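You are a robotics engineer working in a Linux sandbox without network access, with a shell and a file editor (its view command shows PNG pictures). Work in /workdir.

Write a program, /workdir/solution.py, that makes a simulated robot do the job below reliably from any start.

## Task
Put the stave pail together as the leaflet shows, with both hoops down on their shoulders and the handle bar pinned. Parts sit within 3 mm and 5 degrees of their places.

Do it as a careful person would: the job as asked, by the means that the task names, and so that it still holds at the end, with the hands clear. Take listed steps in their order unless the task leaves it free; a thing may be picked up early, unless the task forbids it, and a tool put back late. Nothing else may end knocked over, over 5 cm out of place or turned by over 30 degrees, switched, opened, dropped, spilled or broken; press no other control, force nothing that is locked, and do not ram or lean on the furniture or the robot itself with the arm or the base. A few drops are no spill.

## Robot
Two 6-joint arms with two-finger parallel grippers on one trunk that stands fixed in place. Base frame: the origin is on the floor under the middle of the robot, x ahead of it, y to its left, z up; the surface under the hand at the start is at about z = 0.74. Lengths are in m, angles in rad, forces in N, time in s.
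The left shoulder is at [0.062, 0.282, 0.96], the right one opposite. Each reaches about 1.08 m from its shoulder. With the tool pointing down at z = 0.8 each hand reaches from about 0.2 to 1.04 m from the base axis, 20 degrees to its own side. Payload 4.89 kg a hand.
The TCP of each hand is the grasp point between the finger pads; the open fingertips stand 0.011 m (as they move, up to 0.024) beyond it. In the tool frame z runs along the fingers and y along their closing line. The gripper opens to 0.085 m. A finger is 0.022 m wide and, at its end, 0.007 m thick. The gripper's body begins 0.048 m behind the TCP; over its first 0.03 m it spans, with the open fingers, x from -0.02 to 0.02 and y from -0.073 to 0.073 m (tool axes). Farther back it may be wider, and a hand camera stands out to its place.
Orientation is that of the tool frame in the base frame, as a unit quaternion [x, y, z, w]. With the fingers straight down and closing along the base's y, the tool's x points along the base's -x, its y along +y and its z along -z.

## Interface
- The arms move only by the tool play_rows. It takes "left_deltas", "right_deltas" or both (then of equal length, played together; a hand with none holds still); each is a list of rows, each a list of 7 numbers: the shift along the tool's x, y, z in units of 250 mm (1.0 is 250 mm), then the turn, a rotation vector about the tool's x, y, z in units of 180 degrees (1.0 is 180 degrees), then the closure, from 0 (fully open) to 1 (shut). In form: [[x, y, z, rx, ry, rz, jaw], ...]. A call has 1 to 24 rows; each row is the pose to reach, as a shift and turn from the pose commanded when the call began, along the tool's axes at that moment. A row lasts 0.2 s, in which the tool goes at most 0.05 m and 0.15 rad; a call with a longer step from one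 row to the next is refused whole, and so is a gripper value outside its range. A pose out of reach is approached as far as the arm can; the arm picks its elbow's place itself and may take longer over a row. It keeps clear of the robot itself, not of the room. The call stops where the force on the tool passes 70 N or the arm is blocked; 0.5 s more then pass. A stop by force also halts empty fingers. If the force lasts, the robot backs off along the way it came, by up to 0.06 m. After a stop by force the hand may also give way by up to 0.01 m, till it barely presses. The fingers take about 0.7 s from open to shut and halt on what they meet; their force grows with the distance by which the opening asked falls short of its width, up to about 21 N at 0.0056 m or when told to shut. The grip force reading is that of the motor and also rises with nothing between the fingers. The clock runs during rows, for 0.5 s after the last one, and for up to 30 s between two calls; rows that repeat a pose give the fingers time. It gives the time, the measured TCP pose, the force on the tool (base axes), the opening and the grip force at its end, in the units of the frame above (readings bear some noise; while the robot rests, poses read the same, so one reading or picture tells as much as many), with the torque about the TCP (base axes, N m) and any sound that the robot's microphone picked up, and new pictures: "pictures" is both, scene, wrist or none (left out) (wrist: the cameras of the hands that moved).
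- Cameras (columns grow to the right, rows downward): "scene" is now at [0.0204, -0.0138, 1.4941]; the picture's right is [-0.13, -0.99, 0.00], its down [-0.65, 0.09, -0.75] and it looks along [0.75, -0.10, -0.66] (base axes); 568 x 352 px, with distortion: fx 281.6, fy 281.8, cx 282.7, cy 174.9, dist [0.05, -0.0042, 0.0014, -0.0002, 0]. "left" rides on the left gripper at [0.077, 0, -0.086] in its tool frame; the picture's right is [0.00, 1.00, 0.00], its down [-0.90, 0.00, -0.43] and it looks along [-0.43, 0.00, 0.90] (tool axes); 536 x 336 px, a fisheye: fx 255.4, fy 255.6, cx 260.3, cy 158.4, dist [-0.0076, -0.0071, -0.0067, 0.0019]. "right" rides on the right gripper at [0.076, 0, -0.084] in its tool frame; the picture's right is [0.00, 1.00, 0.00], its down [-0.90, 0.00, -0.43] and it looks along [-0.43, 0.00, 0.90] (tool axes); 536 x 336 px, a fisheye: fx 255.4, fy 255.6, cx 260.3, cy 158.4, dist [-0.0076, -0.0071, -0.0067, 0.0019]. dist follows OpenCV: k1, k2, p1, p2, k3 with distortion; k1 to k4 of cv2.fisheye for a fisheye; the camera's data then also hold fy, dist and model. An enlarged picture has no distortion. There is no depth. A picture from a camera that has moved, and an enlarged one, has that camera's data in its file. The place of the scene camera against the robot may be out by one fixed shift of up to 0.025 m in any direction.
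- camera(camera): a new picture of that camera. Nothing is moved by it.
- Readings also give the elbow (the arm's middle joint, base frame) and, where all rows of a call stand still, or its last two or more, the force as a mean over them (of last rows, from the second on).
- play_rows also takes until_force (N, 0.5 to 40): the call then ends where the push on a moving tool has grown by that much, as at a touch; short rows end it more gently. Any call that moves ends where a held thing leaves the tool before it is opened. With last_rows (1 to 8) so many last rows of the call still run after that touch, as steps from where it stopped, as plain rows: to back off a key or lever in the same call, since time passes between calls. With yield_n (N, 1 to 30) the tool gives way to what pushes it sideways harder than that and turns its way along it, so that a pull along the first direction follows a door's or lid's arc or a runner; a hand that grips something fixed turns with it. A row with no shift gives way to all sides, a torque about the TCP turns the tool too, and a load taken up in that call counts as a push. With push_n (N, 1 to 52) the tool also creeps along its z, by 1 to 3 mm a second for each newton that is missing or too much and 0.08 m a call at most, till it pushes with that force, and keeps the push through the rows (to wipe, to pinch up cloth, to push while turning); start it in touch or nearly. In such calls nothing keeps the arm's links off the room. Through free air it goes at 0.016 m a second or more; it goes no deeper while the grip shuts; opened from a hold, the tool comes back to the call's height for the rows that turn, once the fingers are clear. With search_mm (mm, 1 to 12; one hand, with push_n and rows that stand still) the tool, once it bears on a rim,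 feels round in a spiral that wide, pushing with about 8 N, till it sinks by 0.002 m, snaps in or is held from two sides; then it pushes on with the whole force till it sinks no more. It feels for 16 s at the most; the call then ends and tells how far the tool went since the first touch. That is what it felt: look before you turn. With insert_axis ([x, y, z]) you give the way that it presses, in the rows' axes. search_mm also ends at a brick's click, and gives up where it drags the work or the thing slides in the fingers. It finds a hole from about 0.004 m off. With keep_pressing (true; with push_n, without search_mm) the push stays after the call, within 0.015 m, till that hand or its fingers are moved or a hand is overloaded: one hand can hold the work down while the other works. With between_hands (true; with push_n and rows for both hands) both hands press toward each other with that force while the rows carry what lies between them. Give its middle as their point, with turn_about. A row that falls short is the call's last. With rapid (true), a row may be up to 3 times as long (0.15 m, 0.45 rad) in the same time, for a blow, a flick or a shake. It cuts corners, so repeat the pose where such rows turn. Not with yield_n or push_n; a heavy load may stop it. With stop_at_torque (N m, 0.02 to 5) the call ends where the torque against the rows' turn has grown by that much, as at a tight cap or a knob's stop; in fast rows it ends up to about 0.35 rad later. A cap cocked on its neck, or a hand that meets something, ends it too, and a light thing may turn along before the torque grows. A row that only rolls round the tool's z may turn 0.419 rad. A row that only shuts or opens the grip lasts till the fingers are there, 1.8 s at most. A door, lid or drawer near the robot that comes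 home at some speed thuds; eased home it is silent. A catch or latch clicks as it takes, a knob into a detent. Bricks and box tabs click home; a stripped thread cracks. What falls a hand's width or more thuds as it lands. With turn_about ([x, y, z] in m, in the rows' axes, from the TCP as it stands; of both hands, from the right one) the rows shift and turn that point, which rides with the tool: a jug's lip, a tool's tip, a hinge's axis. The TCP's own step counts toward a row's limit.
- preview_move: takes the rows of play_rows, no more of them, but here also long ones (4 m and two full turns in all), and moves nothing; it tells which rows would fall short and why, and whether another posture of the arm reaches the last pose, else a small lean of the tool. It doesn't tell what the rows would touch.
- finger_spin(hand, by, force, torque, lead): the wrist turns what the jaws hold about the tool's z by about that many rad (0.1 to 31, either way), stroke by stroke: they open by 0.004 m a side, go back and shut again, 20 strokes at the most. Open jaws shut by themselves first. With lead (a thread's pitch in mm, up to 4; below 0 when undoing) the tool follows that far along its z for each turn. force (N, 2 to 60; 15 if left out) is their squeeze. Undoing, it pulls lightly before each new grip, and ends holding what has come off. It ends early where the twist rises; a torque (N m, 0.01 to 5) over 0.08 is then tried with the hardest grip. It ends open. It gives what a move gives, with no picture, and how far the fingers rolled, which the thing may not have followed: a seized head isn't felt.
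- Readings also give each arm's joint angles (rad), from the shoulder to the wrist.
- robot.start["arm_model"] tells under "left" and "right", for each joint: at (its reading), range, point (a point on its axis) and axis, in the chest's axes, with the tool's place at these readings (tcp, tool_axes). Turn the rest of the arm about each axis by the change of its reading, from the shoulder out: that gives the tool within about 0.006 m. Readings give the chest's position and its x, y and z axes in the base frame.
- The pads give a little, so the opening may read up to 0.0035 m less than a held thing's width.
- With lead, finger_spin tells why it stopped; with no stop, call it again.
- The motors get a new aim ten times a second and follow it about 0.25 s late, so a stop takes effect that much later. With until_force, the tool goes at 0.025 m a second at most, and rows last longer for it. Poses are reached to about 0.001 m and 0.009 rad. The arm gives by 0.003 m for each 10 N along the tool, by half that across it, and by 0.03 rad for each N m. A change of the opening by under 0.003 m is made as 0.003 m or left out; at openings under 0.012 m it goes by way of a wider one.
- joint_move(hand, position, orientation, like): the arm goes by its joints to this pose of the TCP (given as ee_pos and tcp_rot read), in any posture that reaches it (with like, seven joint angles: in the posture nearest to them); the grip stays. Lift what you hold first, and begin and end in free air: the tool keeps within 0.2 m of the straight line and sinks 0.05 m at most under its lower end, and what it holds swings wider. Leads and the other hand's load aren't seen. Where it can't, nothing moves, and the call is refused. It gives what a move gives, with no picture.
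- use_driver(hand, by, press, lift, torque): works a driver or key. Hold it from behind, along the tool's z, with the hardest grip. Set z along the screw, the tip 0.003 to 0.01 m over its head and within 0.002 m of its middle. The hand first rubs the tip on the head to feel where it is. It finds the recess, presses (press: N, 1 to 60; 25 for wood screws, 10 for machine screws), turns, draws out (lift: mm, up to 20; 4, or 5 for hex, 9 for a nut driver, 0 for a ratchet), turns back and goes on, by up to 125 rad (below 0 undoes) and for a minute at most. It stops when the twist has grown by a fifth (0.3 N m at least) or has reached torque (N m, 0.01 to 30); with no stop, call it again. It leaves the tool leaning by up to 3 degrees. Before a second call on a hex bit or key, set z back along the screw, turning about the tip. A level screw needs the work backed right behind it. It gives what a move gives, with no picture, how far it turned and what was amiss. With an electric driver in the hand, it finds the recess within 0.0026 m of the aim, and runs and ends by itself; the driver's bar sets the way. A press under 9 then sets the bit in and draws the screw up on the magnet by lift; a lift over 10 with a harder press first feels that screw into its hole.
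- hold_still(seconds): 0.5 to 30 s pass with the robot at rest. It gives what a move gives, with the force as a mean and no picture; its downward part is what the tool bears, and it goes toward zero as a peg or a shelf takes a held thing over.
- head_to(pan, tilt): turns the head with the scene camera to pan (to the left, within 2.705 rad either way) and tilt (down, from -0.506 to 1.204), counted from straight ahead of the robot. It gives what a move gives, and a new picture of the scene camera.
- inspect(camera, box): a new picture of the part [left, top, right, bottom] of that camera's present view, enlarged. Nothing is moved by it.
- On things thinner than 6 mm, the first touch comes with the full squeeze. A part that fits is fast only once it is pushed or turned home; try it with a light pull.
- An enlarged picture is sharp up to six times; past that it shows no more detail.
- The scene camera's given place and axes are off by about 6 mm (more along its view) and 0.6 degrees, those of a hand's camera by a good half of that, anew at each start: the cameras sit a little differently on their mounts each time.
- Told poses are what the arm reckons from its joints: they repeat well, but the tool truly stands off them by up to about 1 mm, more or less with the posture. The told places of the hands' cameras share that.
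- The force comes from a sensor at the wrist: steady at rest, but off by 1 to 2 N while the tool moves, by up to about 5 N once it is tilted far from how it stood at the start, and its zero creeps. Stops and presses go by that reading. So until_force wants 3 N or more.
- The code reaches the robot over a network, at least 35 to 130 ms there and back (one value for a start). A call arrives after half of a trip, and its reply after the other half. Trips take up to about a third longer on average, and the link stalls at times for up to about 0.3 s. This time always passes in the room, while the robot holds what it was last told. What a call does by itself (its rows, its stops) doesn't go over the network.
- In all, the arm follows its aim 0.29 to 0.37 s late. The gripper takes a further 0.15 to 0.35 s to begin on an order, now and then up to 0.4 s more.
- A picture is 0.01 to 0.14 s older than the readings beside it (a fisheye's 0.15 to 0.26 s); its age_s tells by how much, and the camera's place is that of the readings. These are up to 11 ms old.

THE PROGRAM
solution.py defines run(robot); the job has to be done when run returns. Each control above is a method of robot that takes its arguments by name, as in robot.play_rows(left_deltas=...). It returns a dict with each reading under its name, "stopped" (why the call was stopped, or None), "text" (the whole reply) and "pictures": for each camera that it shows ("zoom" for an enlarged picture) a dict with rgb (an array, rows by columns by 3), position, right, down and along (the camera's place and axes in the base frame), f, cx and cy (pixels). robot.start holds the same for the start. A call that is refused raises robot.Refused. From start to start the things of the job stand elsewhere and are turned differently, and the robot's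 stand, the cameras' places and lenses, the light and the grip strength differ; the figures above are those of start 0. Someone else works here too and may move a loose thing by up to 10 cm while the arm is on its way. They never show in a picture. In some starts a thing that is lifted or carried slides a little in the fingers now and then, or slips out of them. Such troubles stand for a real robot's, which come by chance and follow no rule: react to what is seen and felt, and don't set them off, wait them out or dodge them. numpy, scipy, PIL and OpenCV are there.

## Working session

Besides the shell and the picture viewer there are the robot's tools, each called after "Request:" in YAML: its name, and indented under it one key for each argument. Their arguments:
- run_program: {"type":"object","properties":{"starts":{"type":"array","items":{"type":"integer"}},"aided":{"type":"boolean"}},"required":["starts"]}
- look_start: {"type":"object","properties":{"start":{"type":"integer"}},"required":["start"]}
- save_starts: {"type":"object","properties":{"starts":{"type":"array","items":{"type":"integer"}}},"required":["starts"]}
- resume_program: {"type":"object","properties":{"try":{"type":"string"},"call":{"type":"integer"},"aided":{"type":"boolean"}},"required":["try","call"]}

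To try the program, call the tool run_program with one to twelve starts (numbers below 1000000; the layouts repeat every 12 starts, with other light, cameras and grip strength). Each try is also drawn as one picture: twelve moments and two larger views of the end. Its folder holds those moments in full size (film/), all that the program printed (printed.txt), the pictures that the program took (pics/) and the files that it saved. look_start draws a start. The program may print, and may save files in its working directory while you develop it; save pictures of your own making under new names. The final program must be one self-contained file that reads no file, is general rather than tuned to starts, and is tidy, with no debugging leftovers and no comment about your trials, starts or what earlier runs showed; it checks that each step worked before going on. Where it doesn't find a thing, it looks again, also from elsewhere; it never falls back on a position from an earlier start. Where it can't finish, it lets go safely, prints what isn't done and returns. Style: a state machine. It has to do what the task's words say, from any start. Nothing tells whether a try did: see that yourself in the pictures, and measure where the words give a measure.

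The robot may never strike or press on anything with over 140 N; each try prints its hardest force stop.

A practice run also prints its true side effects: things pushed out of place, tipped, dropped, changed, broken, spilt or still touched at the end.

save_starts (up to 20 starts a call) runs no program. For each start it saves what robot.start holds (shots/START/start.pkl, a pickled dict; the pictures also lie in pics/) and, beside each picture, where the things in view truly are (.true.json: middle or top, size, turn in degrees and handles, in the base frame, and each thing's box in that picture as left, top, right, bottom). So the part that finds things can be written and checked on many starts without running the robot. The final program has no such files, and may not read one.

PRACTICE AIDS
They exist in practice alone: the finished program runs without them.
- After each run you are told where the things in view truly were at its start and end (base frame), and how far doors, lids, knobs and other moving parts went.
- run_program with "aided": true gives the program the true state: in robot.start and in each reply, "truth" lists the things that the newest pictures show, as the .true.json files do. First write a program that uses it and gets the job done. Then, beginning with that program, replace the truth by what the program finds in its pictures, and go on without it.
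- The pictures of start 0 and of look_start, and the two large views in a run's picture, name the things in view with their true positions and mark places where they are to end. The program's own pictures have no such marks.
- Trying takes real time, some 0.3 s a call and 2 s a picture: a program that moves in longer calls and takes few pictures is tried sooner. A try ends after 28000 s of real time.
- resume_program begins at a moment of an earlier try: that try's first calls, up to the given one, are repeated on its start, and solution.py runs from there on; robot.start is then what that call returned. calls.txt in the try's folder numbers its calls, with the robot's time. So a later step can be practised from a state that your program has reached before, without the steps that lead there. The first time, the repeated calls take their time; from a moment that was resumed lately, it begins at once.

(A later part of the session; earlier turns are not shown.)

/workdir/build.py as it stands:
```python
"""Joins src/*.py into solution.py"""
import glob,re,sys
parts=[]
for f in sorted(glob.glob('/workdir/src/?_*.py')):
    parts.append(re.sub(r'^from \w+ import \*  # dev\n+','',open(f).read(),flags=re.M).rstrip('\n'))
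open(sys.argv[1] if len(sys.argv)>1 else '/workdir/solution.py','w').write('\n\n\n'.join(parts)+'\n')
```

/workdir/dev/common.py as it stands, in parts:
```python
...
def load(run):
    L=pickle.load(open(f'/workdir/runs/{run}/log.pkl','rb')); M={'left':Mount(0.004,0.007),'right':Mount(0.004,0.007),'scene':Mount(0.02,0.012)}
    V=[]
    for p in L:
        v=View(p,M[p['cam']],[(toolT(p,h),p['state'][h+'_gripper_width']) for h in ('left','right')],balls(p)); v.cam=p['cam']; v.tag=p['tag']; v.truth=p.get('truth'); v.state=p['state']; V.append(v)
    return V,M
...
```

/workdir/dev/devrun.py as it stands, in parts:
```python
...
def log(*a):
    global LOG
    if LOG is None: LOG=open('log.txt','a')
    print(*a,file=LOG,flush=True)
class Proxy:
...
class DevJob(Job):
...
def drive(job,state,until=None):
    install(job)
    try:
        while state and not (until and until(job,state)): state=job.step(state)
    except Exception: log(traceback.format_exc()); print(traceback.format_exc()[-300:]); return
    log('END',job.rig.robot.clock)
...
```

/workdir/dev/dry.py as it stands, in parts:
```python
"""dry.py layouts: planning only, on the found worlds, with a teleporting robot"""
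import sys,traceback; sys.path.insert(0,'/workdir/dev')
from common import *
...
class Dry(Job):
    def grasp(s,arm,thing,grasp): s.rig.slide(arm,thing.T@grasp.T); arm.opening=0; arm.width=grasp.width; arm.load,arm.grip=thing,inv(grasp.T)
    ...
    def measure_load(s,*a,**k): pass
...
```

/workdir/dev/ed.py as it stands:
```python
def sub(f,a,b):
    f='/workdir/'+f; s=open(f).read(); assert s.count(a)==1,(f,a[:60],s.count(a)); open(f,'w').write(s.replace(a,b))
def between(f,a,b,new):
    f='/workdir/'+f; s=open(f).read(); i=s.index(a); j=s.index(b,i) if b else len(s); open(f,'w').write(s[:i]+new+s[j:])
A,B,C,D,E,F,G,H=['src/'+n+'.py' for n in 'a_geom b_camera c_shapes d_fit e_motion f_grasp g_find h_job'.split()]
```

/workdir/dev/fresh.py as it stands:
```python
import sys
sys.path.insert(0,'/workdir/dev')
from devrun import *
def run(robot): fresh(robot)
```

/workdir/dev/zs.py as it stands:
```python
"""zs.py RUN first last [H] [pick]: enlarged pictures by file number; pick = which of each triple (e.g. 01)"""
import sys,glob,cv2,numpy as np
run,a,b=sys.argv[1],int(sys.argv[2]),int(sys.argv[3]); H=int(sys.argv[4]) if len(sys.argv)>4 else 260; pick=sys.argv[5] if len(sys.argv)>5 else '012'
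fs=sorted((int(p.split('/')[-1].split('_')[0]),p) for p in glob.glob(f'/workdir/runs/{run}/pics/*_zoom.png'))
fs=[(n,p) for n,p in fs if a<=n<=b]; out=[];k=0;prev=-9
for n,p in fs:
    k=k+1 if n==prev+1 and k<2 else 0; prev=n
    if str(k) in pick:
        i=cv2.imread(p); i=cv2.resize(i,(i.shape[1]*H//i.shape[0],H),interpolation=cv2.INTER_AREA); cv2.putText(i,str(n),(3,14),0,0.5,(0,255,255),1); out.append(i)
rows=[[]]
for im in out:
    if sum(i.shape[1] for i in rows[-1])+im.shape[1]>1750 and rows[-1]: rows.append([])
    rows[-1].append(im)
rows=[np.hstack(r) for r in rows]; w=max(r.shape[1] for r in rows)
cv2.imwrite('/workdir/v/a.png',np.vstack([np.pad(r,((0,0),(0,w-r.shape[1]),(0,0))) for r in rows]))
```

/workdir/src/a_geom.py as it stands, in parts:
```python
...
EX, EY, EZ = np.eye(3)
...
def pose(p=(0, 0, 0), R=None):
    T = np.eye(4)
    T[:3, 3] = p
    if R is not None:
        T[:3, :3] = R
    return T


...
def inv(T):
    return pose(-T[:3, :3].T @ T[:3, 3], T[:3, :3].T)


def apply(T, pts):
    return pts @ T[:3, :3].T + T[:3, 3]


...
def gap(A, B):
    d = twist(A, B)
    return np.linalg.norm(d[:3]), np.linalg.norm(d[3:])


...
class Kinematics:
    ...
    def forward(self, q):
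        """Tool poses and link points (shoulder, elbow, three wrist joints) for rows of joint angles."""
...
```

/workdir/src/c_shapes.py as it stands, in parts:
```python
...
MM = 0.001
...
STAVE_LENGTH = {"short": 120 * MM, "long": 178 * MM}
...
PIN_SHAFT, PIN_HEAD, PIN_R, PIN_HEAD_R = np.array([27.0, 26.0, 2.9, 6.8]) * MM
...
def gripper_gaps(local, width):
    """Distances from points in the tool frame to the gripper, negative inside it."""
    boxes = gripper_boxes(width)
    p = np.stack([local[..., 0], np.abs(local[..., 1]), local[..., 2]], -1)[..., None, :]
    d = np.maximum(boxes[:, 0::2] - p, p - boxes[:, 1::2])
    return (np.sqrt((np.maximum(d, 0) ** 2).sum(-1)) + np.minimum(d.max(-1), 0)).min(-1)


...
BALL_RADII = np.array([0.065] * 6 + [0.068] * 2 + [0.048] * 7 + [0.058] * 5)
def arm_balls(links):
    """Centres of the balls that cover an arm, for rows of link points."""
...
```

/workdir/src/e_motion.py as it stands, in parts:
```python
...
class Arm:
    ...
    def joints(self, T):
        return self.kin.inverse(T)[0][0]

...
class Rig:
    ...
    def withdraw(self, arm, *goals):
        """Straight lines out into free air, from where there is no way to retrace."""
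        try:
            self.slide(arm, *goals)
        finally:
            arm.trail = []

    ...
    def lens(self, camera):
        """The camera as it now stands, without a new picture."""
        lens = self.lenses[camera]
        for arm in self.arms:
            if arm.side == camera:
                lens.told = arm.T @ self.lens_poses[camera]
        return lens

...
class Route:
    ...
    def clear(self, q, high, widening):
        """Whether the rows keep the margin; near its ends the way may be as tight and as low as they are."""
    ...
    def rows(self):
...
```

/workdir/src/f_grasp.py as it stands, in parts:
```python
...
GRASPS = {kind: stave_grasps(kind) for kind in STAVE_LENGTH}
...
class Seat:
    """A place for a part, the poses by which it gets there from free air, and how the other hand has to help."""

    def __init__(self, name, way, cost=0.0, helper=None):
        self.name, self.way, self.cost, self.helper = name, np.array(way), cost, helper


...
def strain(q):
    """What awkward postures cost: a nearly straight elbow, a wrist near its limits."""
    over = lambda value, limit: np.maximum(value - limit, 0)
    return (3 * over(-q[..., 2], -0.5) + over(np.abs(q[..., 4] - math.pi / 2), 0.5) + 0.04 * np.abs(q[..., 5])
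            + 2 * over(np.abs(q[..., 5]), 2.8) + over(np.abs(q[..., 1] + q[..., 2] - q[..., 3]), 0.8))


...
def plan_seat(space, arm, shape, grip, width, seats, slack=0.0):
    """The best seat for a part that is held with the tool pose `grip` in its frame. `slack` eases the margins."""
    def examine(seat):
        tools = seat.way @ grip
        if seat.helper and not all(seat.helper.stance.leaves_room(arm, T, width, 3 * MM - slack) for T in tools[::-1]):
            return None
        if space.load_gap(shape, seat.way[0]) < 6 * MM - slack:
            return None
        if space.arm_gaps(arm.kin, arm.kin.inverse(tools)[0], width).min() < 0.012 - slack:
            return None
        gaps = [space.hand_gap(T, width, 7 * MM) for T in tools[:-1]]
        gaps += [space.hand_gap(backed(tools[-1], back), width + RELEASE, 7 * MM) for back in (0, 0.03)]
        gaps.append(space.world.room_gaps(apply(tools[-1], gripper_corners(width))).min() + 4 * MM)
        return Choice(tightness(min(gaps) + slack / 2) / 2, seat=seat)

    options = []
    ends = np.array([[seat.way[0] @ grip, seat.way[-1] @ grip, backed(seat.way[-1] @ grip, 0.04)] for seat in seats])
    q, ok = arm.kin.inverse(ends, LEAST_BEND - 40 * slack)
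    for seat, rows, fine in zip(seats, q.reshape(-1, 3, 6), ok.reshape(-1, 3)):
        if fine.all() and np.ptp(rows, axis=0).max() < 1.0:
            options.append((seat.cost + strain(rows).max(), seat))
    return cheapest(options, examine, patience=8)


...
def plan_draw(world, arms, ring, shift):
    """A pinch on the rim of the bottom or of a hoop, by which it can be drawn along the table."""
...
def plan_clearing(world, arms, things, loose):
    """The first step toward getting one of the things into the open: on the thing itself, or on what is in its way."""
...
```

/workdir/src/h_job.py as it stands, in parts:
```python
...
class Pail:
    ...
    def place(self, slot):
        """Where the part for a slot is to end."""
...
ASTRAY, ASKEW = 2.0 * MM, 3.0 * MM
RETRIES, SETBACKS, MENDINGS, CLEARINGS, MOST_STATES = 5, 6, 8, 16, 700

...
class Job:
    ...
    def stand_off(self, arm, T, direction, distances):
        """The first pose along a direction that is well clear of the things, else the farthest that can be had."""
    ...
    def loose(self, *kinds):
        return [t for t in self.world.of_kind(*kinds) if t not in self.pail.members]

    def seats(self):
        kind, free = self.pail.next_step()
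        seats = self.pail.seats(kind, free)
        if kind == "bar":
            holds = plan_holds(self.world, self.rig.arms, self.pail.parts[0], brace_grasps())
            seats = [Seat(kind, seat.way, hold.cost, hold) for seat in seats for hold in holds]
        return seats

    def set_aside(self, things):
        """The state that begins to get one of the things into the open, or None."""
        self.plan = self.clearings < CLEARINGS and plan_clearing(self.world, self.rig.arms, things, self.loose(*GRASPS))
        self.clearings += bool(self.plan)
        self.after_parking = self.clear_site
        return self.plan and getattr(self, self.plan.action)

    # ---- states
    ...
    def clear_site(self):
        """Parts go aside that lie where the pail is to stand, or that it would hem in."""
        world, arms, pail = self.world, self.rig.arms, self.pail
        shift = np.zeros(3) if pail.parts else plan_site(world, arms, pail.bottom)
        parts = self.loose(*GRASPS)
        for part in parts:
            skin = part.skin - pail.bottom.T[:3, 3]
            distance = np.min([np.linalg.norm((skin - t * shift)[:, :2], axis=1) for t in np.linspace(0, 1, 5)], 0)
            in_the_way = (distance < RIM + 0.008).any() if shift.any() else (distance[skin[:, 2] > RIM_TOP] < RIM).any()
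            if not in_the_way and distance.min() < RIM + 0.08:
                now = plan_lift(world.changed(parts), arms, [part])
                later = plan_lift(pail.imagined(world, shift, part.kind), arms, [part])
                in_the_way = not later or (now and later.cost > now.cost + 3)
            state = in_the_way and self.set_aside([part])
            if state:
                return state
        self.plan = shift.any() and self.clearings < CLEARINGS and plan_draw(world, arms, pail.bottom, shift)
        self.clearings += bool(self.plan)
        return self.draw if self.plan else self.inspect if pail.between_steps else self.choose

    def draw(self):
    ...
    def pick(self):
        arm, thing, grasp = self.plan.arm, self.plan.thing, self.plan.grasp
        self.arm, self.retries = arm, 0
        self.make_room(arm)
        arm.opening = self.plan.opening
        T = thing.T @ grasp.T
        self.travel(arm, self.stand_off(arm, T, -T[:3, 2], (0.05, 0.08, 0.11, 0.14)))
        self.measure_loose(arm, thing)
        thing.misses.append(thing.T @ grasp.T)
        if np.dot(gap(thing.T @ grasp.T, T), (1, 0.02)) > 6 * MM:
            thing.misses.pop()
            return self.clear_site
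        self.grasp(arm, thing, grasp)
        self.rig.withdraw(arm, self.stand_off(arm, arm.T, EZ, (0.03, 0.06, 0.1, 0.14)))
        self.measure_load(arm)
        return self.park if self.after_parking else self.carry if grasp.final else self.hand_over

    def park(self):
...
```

View /workdir/v/a.png

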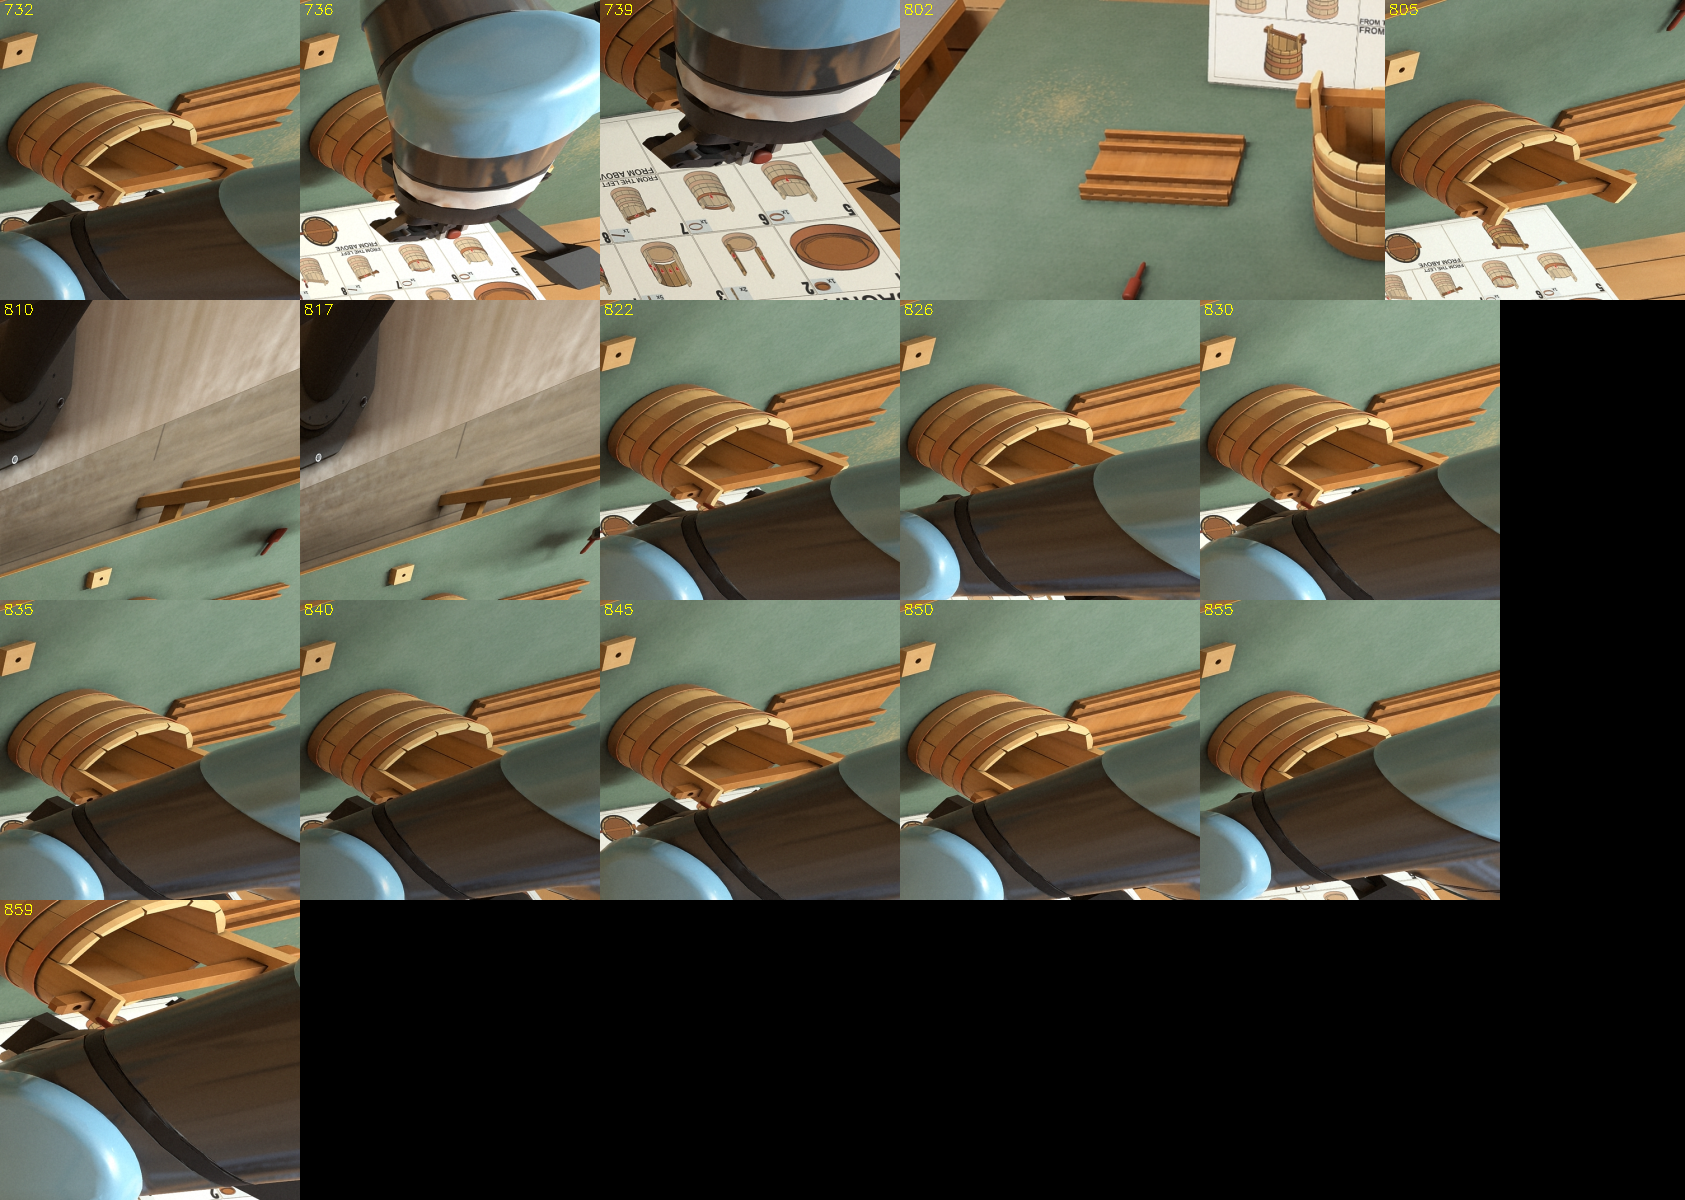

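```bash
cd /workdir && grep -n head_to runs/038_start72/calls.txt | tr '\n' ';'; echo; ls runs/038_start72/pics/*_scene.png | sed 's/.*\///; s/_.*//' | sort -n | tr '\n' ' '; echo; ls runs/038_start72/pics/*zoom.png | sed 's/.*\///; s/_.*//' | sort -n | tr '\n' ' '
```

```text
1:1 1.1 s head_to;61:61 119.0 s head_to;147:147 271.6 s head_to;464:464 746.6 s head_to;539:539 892.8 s head_to;614:614 1036.9 s head_to;689:689 1178.2 s head_to;764:764 1326.8 s head_to;839:839 1481.6 s head_to;952:952 1687.5 s head_to;
000 001 002 075 076 173 174 507 508 584 585 661 662 737 738 813 814 889 890 1004 1005 
077 078 079 083 084 085 091 092 093 103 104 175 176 177 180 181 182 187 188 189 192 193 194 199 200 201 205 206 207 212 213 214 217 218 219 227 228 229 232 233 234 239 240 241 244 245 246 252 253 254 256 257 258 263 264 265 269 270 271 276 277 280 281 282 288 289 290 293 294 295 300 301 302 306 307 308 313 314 315 319 320 321 327 328 329 332 333 334 339 340 341 345 346 351 352 354 355 356 361 362 363 367 368 369 374 375 376 378 379 380 385 386 387 391 392 393 398 399 400 402 403 404 409 410 411 416 417 418 423 424 425 428 429 430 436 437 438 441 442 443 509 510 511 514 515 516 586 587 588 591 592 593 663 664 665 668 669 670 739 740 741 745 746 747 815 816 817 821 822 823 891 892 893 896 897 898 903 904 905 909 910 911 918 919 920 922 923 924 929 930 931 935 936 937 1006 1007 1008 1011 1012 1013 1018 1019 1020 1023 1024 1025 1032 1033 1035 1036 1037 1042 1043 1044 1047 1048 1049 1056 1057 1058 1061 1062 1063 1068 1069 1070 1073 1074 1075 1078 1079 1080 1084 1085 1086 1089 1090 1091 1096 1097 1099 1100 1101 1104 1105 1106 1110 1111 1112 1115 1116 1117 1122 1123 1124 1127 1128 1129 1132 1133 1134 1140 1141 1142 1148 1149 1150 1156 1157 1158 1161 1162 1167 1168 1171 1172 1173 1176 1177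 1178 1181 1182 1183 1186 1187 1188 
```

```bash
cd /workdir && python dev/zs.py 038_start72 441 937 200 012
```

```text
(no output)
```

View /workdir/v/a.png

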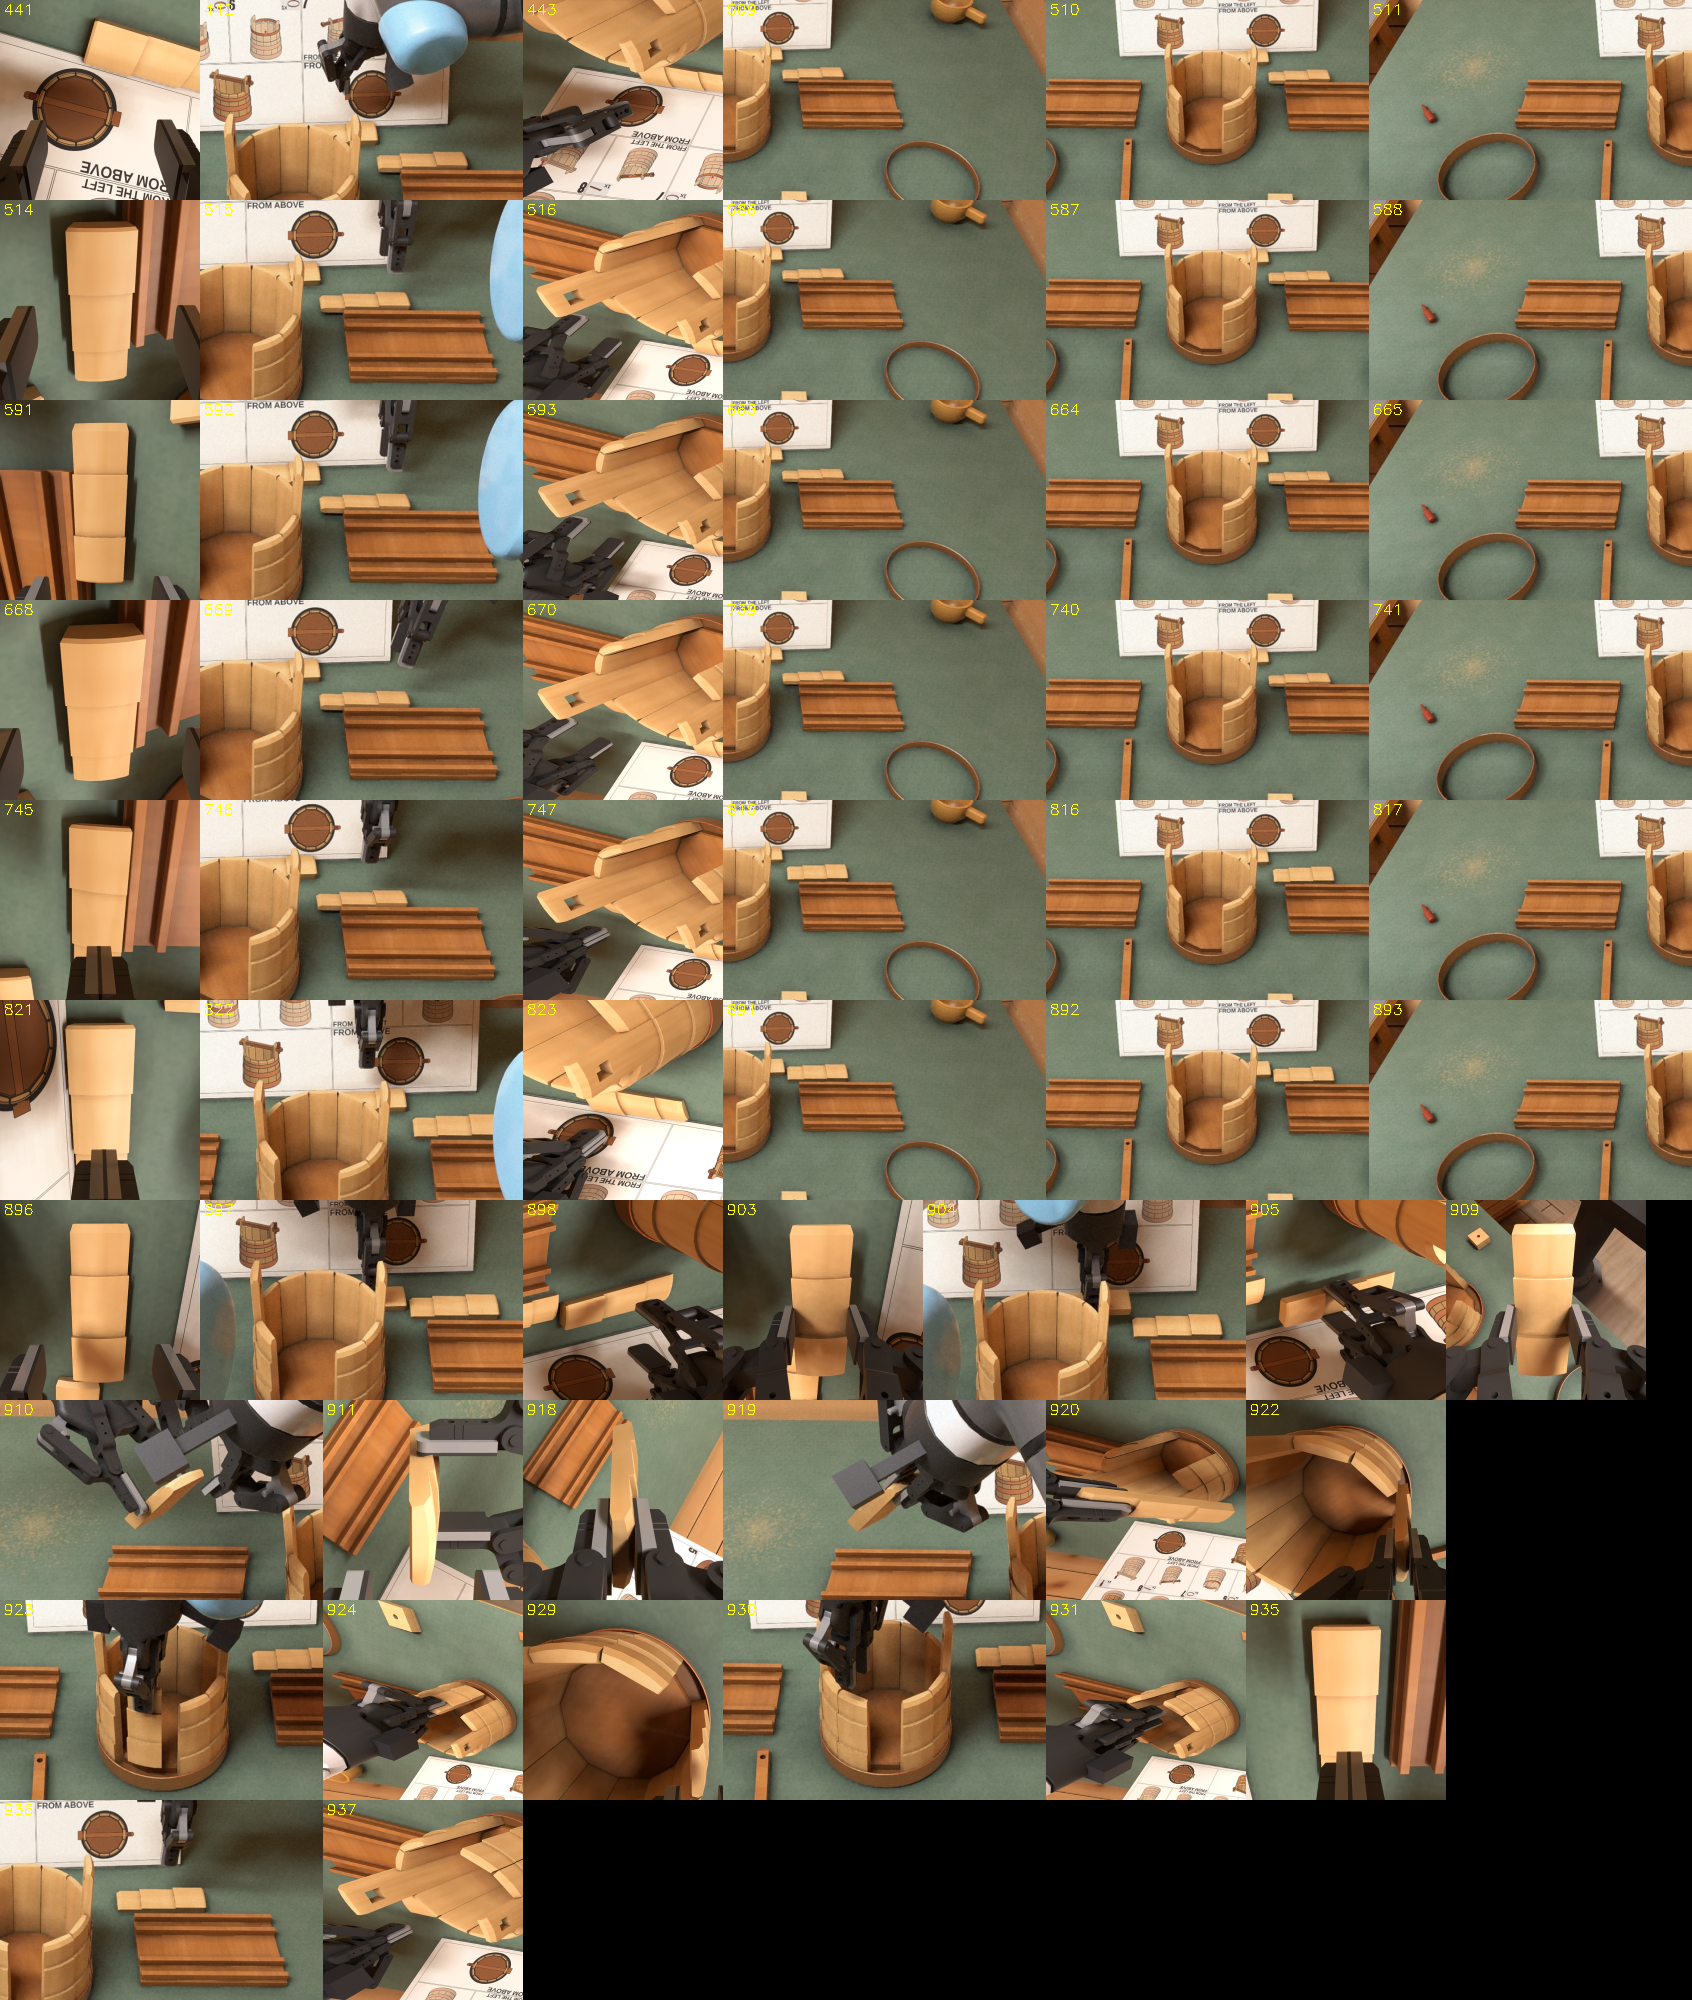

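```bash
cd /workdir && grep -n "TROUBLE\|OFF\|drag" runs/037_start60/log.txt | cut -c1-220 | tail -22; grep -n -B7 "did not close" runs/037_start60/log.txt | cut -c1-260; grep -n -B5 "did not close" runs/033_start48/log.txt | cut -c1-260
```

```text
3:   OFF [('short', [0.796, -0.153, 0.753], 90, 5)]
27:   OFF [('short', [0.796, -0.153, 0.753], 90, 5)]
45:   OFF [('short', [0.796, -0.153, 0.753], 90, 5), ('short', [0.858, -0.031, 0.748], 90, 64)]
61:   OFF [('short', [0.796, -0.153, 0.753], 90, 5), ('short', [0.858, -0.031, 0.748], 90, 64)]
77:   OFF [('short', [0.796, -0.153, 0.753], 90, 5), ('short', [0.858, -0.031, 0.748], 90, 64)]
92:   OFF [('short', [0.796, -0.153, 0.753], 90, 5), ('short', [0.858, -0.031, 0.748], 90, 64)]
108:   OFF [('short', [0.796, -0.153, 0.753], 90, 5), ('short', [0.858, -0.031, 0.748], 90, 64)]
123:   OFF [('short', [0.796, -0.153, 0.753], 90, 5), ('short', [0.858, -0.031, 0.748], 90, 64)]
138:   OFF [('short', [0.796, -0.153, 0.753], 90, 5), ('short', [0.858, -0.031, 0.748], 90, 64)]
154:   OFF [('short', [0.796, -0.153, 0.753], 90, 5), ('short', [0.858, -0.031, 0.748], 90, 64)]
170:   OFF [('short', [0.796, -0.153, 0.753], 90, 5), ('short', [0.858, -0.031, 0.748], 90, 64)]
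174:!! TROUBLE [335] pick: the short stave is not where it should be [59.2, 19.1]
175:   OFF [('short', [0.796, -0.153, 0.753], 90, 5), ('short', [0.858, -0.031, 0.748], 90, 64)]
183:!! TROUBLE [409] pick: the fingers did not close on the short stave [85.3, 61.2]
187:   OFF [('short', [0.794, -0.153, 0.753], 90, 5)]
190:[475] t=736 cpu=137 drag right short [ 0.796 -0.153  0.748] shift=[ 35.4 -18.6   0. ] cost=1.2
223:[604] t=958 cpu=179 drag right short [ 0.859 -0.031  0.748] shift=[-39.9  -3.1   0. ] cost=0.5
176-[335] t=475 cpu=65 recover 
177-[335] t=475 cpu=65 survey 
178-   found {'bottom': [0.7], 'wide': [0.69], 'narrow': [0.57], 'short': [0.64, 0.55, 0.84, 0.52, 0.57, 0.51, 0.2, 0.34, 0.83, 0.73], 'long': [0.65, 0.84], 'bar': [0.66], 'pin': [0.84], 'rack': [0.68, 0.71], 'block': [0.73], 'leaflet': [0.36]} 2066 [0, 6, 7, 
179-[400] t=598 cpu=97 clear_site 
180-[400] t=598 cpu=97 choose 
181-[400] t=598 cpu=100 pick right short [ 0.797 -0.153  0.754] final=False cost=6.8 along=[ 0. -1.  0.] closing=[1. 0. 0.] z=30 open=61 park=False
182-   adj 405 3 views short [-0.9  0.1  0.2 -5.4 -7.1 -5.8] s=0.80 v=196
183:!! TROUBLE [409] pick: the fingers did not close on the short stave [85.3, 61.2]
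```

```bash
cd /workdir && python - <<'E'
import sys; sys.path.insert(0,'/workdir/dev')
from ed import *
sub(F,'''    """A place for a part, the poses by which it gets there from free air, and how the other hand has to help."""

    def __init__(self, name, way, cost=0.0, helper=None):
        self.name, self.way, self.cost, self.helper = name, np.array(way), cost, helper
''','''    """A place for a part and the poses by which it gets there from free air.

    `helper` is the hold that the other hand has to take, `sight` are points on lines of sight that should stay free.
    """

    def __init__(self, name, way, cost=0.0, helper=None, sight=None):
        self.name, self.way, self.cost, self.helper, self.sight = name, np.array(way), cost, helper, sight

    def hidden_by(self, arm, q, width):
        if self.sight is None:
            return False
        T, links = arm.kin.forward(q)
        beside = np.linalg.norm(self.sight[:, None] - arm_balls(links)[0], axis=2) - 1.15 * BALL_RADII
        return min(beside.min(), gripper_gaps(apply(inv(T[0]), self.sight), width).min()) < 0
''')
sub(F,'''            options.append((seat.cost + strain(rows).max(), seat))
''','''            options.append((seat.cost + strain(rows).max() + 4.0 * seat.hidden_by(arm, rows[0], width), seat))
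''')
sub(H,'''            seats = [Seat(kind, seat.way, hold.cost, hold) for seat in seats for hold in holds]
        return seats
''','''            seats = [Seat(kind, seat.way, hold.cost, hold) for seat in seats for hold in holds]
        if kind == "pin":
            eye, hole = self.rig.lens("scene").pose[:3, 3], apply(self.pail.place("pin"), PIN_SHAFT * EZ)
            sight = np.vstack([np.linspace(hole + up * EZ, eye, 150) for up in (0.0, 0.03)])
            seats = [Seat(kind, seat.way, sight=sight) for seat in seats]
        return seats
''')
sub(H,'''        self.plan = self.clearings < CLEARINGS and plan_clearing(self.world, self.rig.arms, things, self.loose(*GRASPS))
        self.clearings += bool(self.plan)
        self.after_parking = self.clear_site
        return self.plan and getattr(self, self.plan.action)
''','''        self.after_parking = self.clear_site
        return self.clearing(plan_clearing, things, self.loose(*GRASPS))
''')
sub(H,'''    def set_aside(self, things):
''','''    def clearing(self, planner, *what):
        """The state that begins what the planner proposes for making room, or None."""
        plan = self.clearings < CLEARINGS and planner(self.world, self.rig.arms, *what)
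        if not plan:
            return None
        self.plan, self.clearings = plan, self.clearings + 1
        return getattr(self, plan.action)

    def set_aside(self, things):
''')
sub(H,'''        self.plan = shift.any() and self.clearings < CLEARINGS and plan_draw(world, arms, pail.bottom, shift)
        self.clearings += bool(self.plan)
        return self.draw if self.plan else self.inspect if pail.between_steps else self.choose
''','''        state = shift.any() and self.clearing(plan_draw, pail.bottom, shift)
        return state or (self.inspect if pail.between_steps else self.choose)
''')
sub(H,'''        arm, thing, grasp = self.plan.arm, self.plan.thing, self.plan.grasp
        self.arm, self.retries = arm, 0
''','''        arm, thing, grasp = self.plan.arm, self.plan.thing, self.plan.grasp
        state = thing.misses and thing.kind in STAVE_LENGTH and self.clearing(plan_drag, thing)
        if state:
            return state
        self.arm, self.retries = arm, 0
''')
sub(H,'''        thing.misses.append(thing.T @ grasp.T)
        if np.dot(gap(thing.T @ grasp.T, T), (1, 0.02)) > 6 * MM:
            thing.misses.pop()
            return self.clear_site
        self.grasp(arm, thing, grasp)
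        self.rig.withdraw(arm, self.stand_off(arm, arm.T, EZ, (0.03, 0.06, 0.1, 0.14)))
        self.measure_load(arm)
''','''        if np.dot(gap(thing.T @ grasp.T, T), (1, 0.02)) > 6 * MM:
            return self.clear_site
        thing.misses.append(thing.T @ grasp.T)
        self.grasp(arm, thing, grasp)
        self.rig.withdraw(arm, self.stand_off(arm, arm.T, EZ, (0.03, 0.06, 0.1, 0.14)))
        self.measure_load(arm)
        thing.misses.pop()
''')
sub(H,"RETRIES, SETBACKS, MENDINGS, CLEARINGS, MOST_STATES = 5, 6, 8, 16, 700","RETRIES, SETBACKS, MENDINGS, CLEARINGS, MOST_STATES = 5, 8, 8, 20, 700")
E
cat dev/dry.py
```

```text
"""dry.py layouts: planning only, on the found worlds, with a teleporting robot"""
import sys,traceback; sys.path.insert(0,'/workdir/dev')
from common import *
import h_job; from h_job import *
mm_=lambda v:(v[:2]*1000).round().astype(int).tolist()
def no_adjust(unknowns,*a,**k):
    for u in unknowns:
        for t in u.things: t.score=1
h_job.adjust=no_adjust
class DryRig(Rig):
    time=0
    def play(s,arm,poses,**k):
        assert arm.reaches(poses[-1]) or print('      unreachable',poses[-1][:3,3]) is None
        s.time+=0.2*len(poses)+0.7
        arm.T=poses[-1]; arm.balls=arm_balls(arm.kin.forward(arm.joints(arm.T))[1])[0]
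        if arm.opening>0: arm.width=arm.opening
        if arm.load: arm.load.T=arm.T@arm.grip
    def zoom(s,*a,**k): return []
    def feel(s,arm,*g,force=4,step=0.005):
        s.play(arm,straight([arm.T,*g],step)); return force==3
class Dry(Job):
    def grasp(s,arm,thing,grasp): s.rig.slide(arm,thing.T@grasp.T); arm.opening=0; arm.width=grasp.width; arm.load,arm.grip=thing,inv(grasp.T)
    def survey(s):
        t=s.plan.thing
        if s.plan.action=='drag': t.T=shifted(laid_flat(s.world,t),s.plan.shift); s.world.things.append(t)
        elif t.kind in HOOPS:
            for x in s.loose('long','short'):
                if abs(x.T[2,2])<0.4 and np.linalg.norm(x.middle-t.middle)<0.2: x.T=shifted(laid_flat(s.world,x),unit(s.plan.shift)*0.002)
        return s.clear_site
    def inspect(s): s.setbacks=0; return s.choose
    def report(s): pass
    def measure_pail(s,views): pass
    def measure_load(s,*a,**k): pass
    def measure_loose(s,*a): pass
    def measure_bar(s): pass
    def is_down(s): return True
    def seat_bar(s):
        h=s.rig.other(s.arm); s.rig.slide(s.arm,s.goal(2)); s.let_go(); s.release(h); return s.inspect
def make(i):
    class R: start=pickle.load(open(f'/workdir/shots/{i}/start.pkl','rb'))
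    j=Dry(R); j.rig.__class__=DryRig; tb,K,MT,C=pickle.load(open(f'/workdir/dev/found{i}.pkl','rb'))
    w=j.world; w.table=tb; w.clutter=C; w.things=[Thing(k,T) for k,T in K]
    j.pail=Pail(w.of_kind('bottom')[0]); return j
if __name__=='__main__':
  for i in map(int,sys.argv[1].split(',')):
    j=make(i); st=j.clear_site; out=['']; t0=time.time()
    try:
        while st:
            n=st.__name__; t=time.time(); st=st()
            if n in('choose','clear_site') and st.__name__=='pick': p=j.plan; out.append(f"{p.arm.side[0].upper()}{p.thing.kind[0]}{p.cost:.1f}")
            elif n not in('clear_site','pick','carry','inspect','choose','finish','set_stave','lay_hoop','thread_bar','set_pin','seat_bar'): out[-1]+='/'+n[:4]+(str(mm_(j.plan.shift))+j.plan.thing.kind if n[:3]=='dra' else '')
            if time.time()-t>8: out[-1]+=f'({n} {time.time()-t:.0f}s)'
    except Trouble as e: out.append(f'!! {n}: {e}'); pickle.dump((j.world.things and [(t.kind,t.T) for t in j.world.things],{k:j.world.things.index(v) for k,v in j.pail.parts.items()}),open(f'/tmp/stuck{i}.pkl','wb'))
    print(i,' '.join(out),f'cpu {time.time()-t0:.0f} motion {j.rig.time:.0f}',flush=True)
```

```bash
cd /workdir && python - <<'E'
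import sys; sys.path.insert(0,'/workdir/dev')
from ed import *
sub(H,'''        self.measure_load(arm)
        thing.misses.pop()
''','''        self.measure_load(arm)
        thing.misses.clear()
''')
sub('dev/dry.py','''            elif n not in(''','''            elif n=='carry' and j.slot=='pin':
                a=j.arm; S=j.seats()[0]; out[-1]+=f"[hid={S.hidden_by(a,a.joints(a.T),a.width)} z={a.T[:3,2].round(2)}]"
            elif n not in(''')
E
time dev/dryall 2>&1 | awk '{print $1, $(NF-8),$(NF-7),$(NF-6),$(NF-5),$(NF-4),$(NF-3),$(NF-2)}'
```

```text
0 Lp1.4[hid=False z=[ 0.15 0.55 -0.82]] cpu 33
1 Rp0.9[hid=False z=[ 0.32 0.63 -0.71]] cpu 45
2 Rp1.3[hid=False z=[ 0.47 0.53 -0.71]] cpu 32
3 Lp1.0[hid=False z=[ 0.35 0.61 -0.71]] cpu 42
4 Rp1.4[hid=False z=[ 0.38 0.89 -0.26]] cpu 48
5 Rp1.3[hid=False z=[ 0.41 0.58 -0.71]] cpu 32
6 Lb1.1 Rp0.9[hid=False z=[-0.19 0.89 -0.42]] cpu 68
7 Lp1.0[hid=False z=[ 0.47 0.53 -0.71]] cpu 41
8 Lb2.0 Rp0.9[hid=False z=[-0.05 0.82 -0.57]] cpu 31
9 Lb1.1 Rp3.4[hid=False z=[-0.25 0.93 -0.26]] cpu 34
10 Lp2.3[hid=False z=[ 0.3 0.49 -0.82]] cpu 31
11 Lp1.2[hid=False z=[ 0.35 0.61 -0.71]] cpu 43
real	4m8.549s
user	7m50.354s
sys	0m0.739s
```

```bash
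cd /workdir; cp dev/fresh.py solution.py
```

```text
(no output)
```

Request:
resume_program:
  try: "038_start75"
  call: 754
  aided: true

```text
start 75: the program crashed; ended at 1175 s after 0 calls; force stops 0; side effects: none; picture: runs/039_start75/film.png
truly, at the start (base frame, m): pail bottom middle [0.76, 0.07, 0.754], turned -90.0 degrees; short stave middle [0.918, -0.286, 0.8], turned -170.0 degrees; short stave middle [0.94, 0.015, 0.8], turned 110.0 degrees; short stave middle [0.685, -0.059, 0.8], turned 45.0 degrees; long stave middle [0.963, -0.162, 0.746], turned -153.0 degrees; short stave middle [0.763, -0.06, 0.8], turned -18.0 degrees; short stave middle [0.718, 0.221, 0.8], turned 169.0 degrees; short stave middle [0.855, 0.201, 0.8], turned -127.0 degrees; short stave middle [0.651, 0.279, 0.8], turned 66.0 degrees; short stave middle [0.804, 0.503, 0.747], turned 178.0 degrees; long stave middle [0.795, 0.121, 0.776], turned 86.0 degrees; short stave middle [0.571, 0.025, 0.8], turned 158.0 degrees; short stave middle [0.92, 0.17, 0.8], turned -84.0 degrees; wide hoop middle [0.644, 0.425, 0.752], turned -92.0 degrees; narrow hoop middle [0.655, -0.21, 0.747], turned -99.0 degrees; handle bar middle [0.638, 0.133, 0.747], turned 87.0 degrees
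truly, at the end (base frame, m): pail bottom middle [0.76, 0.07, 0.754], turned -90.0 degrees; short stave middle [0.725, 0.132, 0.814], turned -150.0 degrees; short stave middle [0.688, 0.071, 0.814], turned -90.0 degrees; short stave middle [0.796, 0.008, 0.814], turned 30.0 degrees; long stave middle [0.76, 0.142, 0.843], turned 179.0 degrees; short stave middle [0.832, 0.069, 0.814], turned 90.0 degrees; short stave middle [0.822, 0.034, 0.814], turned 60.0 degrees; short stave middle [0.822, 0.106, 0.814], turned 120.0 degrees; short stave middle [0.723, 0.009, 0.814], turned -30.0 degrees; short stave middle [0.697, 0.035, 0.814], turned -60.0 degrees; long stave middle [0.76, -0.002, 0.843], turned 0.0 degrees; short stave middle [0.796, 0.132, 0.814], turned 150.0 degrees; short stave middle [0.698, 0.107, 0.814], turned -121.0 degrees; wide hoop middle [0.759, 0.07, 0.808], turned -153.0 degrees; narrow hoop middle [0.759, 0.07, 0.849], turned -116.0 degrees; handle bar middle [0.76, 0.064, 0.909], turned -90.0 degrees
Traceback (most recent call last):
  File "solution.py", line 4, in run
    def run(robot): fresh(robot)
                    ~~~~~^^^^^^^
  File "/workdir/dev/devrun.py", line 99, in fresh
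    job=DevJob(Proxy(robot)); drive(job,job.survey,until)
  File "/workdir/src/h_job.py", line 169, in __init__
    self.rig, self.world, self.pail = Rig(robot), World(), None
                                      ~~~^^^^^^^
  File "/workdir/src/e_motion.py", line 46, in __init__
    self.lenses = {name: self.view(name, robot.start["pictures"][name]) for name in self.mounts}
                                         ~~~~~~~~~~~~~~~~~~~~~~~^^^^^^
KeyError: 'left'
```

```bash
cd /workdir && cat >> dev/devrun.py <<'E'
def midway(robot,layout,until=None):
    """a new job that begins in the middle of an earlier try"""
    p=Proxy(robot); st=dict(p.hold_still(seconds=0.5)); st['pictures']={c:p.camera(camera=c)['pictures'][c] for c in('left','right','scene')}
    log('arm_model' in robot.start)
    st['arm_model']=robot.start.get('arm_model') or pickle.load(open(f'/workdir/shots/{layout}/start.pkl','rb'))['arm_model']
    p.start=st; job=DevJob(p); drive(job,job.survey,until)
E
cat > solution.py <<'E'
import sys
sys.path.insert(0,'/workdir/dev')
from devrun import *
def run(robot): midway(robot,3)
E
```

```text
(no output)
```

Request:
resume_program:
  try: "038_start75"
  call: 754
  aided: true

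```text
start 75: the program ran to its end; ended at 2860 s after 870 calls; force stops 0; side effects: pail bar is still touched; picture: runs/040_start75/film.png
truly, at the start (base frame, m): pail bottom middle [0.76, 0.07, 0.754], turned -90.0 degrees; short stave middle [0.918, -0.286, 0.8], turned -170.0 degrees; short stave middle [0.94, 0.015, 0.8], turned 110.0 degrees; short stave middle [0.685, -0.059, 0.8], turned 45.0 degrees; long stave middle [0.963, -0.162, 0.746], turned -153.0 degrees; short stave middle [0.763, -0.06, 0.8], turned -18.0 degrees; short stave middle [0.718, 0.221, 0.8], turned 169.0 degrees; short stave middle [0.855, 0.201, 0.8], turned -127.0 degrees; short stave middle [0.651, 0.279, 0.8], turned 66.0 degrees; short stave middle [0.804, 0.503, 0.747], turned 178.0 degrees; long stave middle [0.795, 0.121, 0.776], turned 86.0 degrees; short stave middle [0.571, 0.025, 0.8], turned 158.0 degrees; short stave middle [0.92, 0.17, 0.8], turned -84.0 degrees; wide hoop middle [0.644, 0.425, 0.752], turned -92.0 degrees; narrow hoop middle [0.655, -0.21, 0.747], turned -99.0 degrees; handle bar middle [0.638, 0.133, 0.747], turned 87.0 degrees
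truly, at the end (base frame, m): pail bottom middle [0.64, -0.108, 0.766], turned -158.0 degrees; short stave middle [0.695, -0.077, 0.829], turned 146.0 degrees; short stave middle [0.621, -0.061, 0.836], turned -158.0 degrees; short stave middle [0.616, -0.195, 0.817], turned -32.0 degrees; long stave middle [0.616, 0.22, 0.829], turned -98.0 degrees; short stave middle [0.641, 0.454, 0.8], turned 176.0 degrees; short stave middle [0.643, -0.186, 0.826], turned -4.0 degrees; short stave middle [0.679, -0.185, 0.812], turned 40.0 degrees; short stave middle [0.585, -0.129, 0.83], turned -104.0 degrees; short stave middle [0.594, -0.087, 0.835], turned -131.0 degrees; long stave middle [0.675, 0.211, 0.829], turned 82.0 degrees; short stave middle [0.718, -0.156, 0.813], turned 71.0 degrees; short stave middle [0.661, -0.057, 0.834], turned 174.0 degrees; wide hoop middle [0.65, 0.216, 0.752], turned -71.0 degrees; narrow hoop middle [0.639, 0.215, 0.772], turned -34.0 degrees; handle bar middle [0.659, 0.214, 0.896], turned -9.0 degrees
park: the long stave is not where it should be
park: the short stave is not where it should be
pick: the fingers met something on the way to the long stave
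pick: the fingers met something on the way to the long stave
pick: the fingers met something on the way to the long stave
pick: the fingers met something on the way to the long stave
pick: the fingers met something on the way to the long stave
```

```bash
cd /workdir; python build.py; head -24 runs/040_start75/log.txt | cut -c1-420
```

```text
True
[4] t=1176 cpu=0 survey 
   found {'bottom': [0.0], 'wide': [], 'narrow': [], 'short': [0.0, 0.0, 0.33, 0.0, 0.0], 'long': [0.57, 0.78], 'bar': [], 'pin': [0.0], 'rack': [0.0, 0.0], 'block': [0.0], 'leaflet': [0.7]} 6313 [] [  8.3  10.4   7.  -11.9  -8.2   5.2]
   OFF [('bottom', [0.76, 0.07, 0.754], 0, 302), ('short', [0.725, 0.132, 0.814], 0, 6), ('short', [0.796, 0.008, 0.814], 0, 72), ('short', [0.832, 0.069, 0.814], 0, 4), ('short', [0.822, 0.034, 0.814], 0, 38), ('short', [0.822, 0.106, 0.814], 0, 38), ('short', [0.723, 0.009, 0.814], 0, 6), ('short', [0.697, 0.035, 0.814], 0, 36), ('short', [0.796, 0.132, 0.814], 0, 73), ('short', [0.698, 0.107, 0.814], 0, 3), ('wide
[105] t=1381 cpu=67 clear_site 
[105] t=1381 cpu=79 choose 
[105] t=1381 cpu=80 pick left long [ 0.759 -0.001  0.843] final=False cost=1.0 along=[ 0.  0. -1.] closing=[-1. -0. -0.] z=179 open=58 park=True
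   adj 110 3 views long [ 0.4  0.1 -0.7  0.   0.  -3.5] s=0.67 v=345
   adj 117 3 views long [ 0.7  0.1 -0.8  2.2 -2.8 -0.3] s=0.42 v=273
[117] t=1408 cpu=81 park 
   stop 121 stopped in row 7 (left hand): touch; the commanded pose now lies on the row's line, as far l [ 0.4 -2.4 -0.1] [0.6458 0.214  0.9277]
   adj 126 3 views long [ 1.4 -1.1  0.  -0.   0.  26.4] s=0.09 v=273
!! TROUBLE [126] park: the long stave is not where it should be [58.8, 85.2]
   OFF [('bottom', [0.76, 0.07, 0.754], 0, 302), ('short', [0.721, 0.13, 0.814], 0, 7), ('short', [0.688, 0.067, 0.814], 0, 3), ('short', [0.793, 0.006, 0.814], 0, 73), ('long', [0.616, 0.22, 0.829], 0, 25), ('short', [0.832, 0.067, 0.814], 0, 5), ('short', [0.82, 0.031, 0.814], 0, 41), ('short', [0.824, 0.103, 0.814], 0, 35), ('short', [0.725, 0.007, 0.814], 0, 7), ('short', [0.699, 0.032, 0.814], 0, 33), ('long', [
[126] t=1420 cpu=81 recover 
[126] t=1420 cpu=81 survey 
   found {'bottom': [0.0], 'wide': [0.0], 'narrow': [], 'short': [0.0, 0.45, 0.33, 0.72, 0.0, 0.0, 0.0, 0.49, 0.37, 0.0], 'long': [0.0], 'bar': [], 'pin': [0.0], 'rack': [0.0, 0.0], 'block': [0.0], 'leaflet': [0.82]} 4463 [] [  8.1   4.6   6.5 -16.6  -8.2   5.4]
   OFF [('bottom', [0.76, 0.07, 0.754], 0, 302), ('short', [0.688, 0.067, 0.814], 0, 3), ('long', [0.677, 0.211, 0.829], 4, 63), ('short', [0.696, 0.104, 0.814], 0, 35), ('narrow', [0.639, 0.215, 0.772], 13, 9000), ('bar', [0.661, 0.214, 0.896], 1, 9000)]
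[237] t=1648 cpu=157 clear_site 
[237] t=1648 cpu=157 pick left short [0.832 0.067 0.811] final=True cost=0.1 along=[ 0.  0. -1.] closing=[0. 1. 0.] z=117 open=30 park=True
   adj 241 3 views short [-0.9  0.5  0.9  0.  -0.  -4.1] s=0.70 v=110
   closed 244 10.5 [ 1.1 -1.2 -1. ]
   adj 248 3 views short [-0.1 -0.  -0.3 -1.  -0.3 -3.8] s=0.80 v=205
[248] t=1662 cpu=158 park 
```

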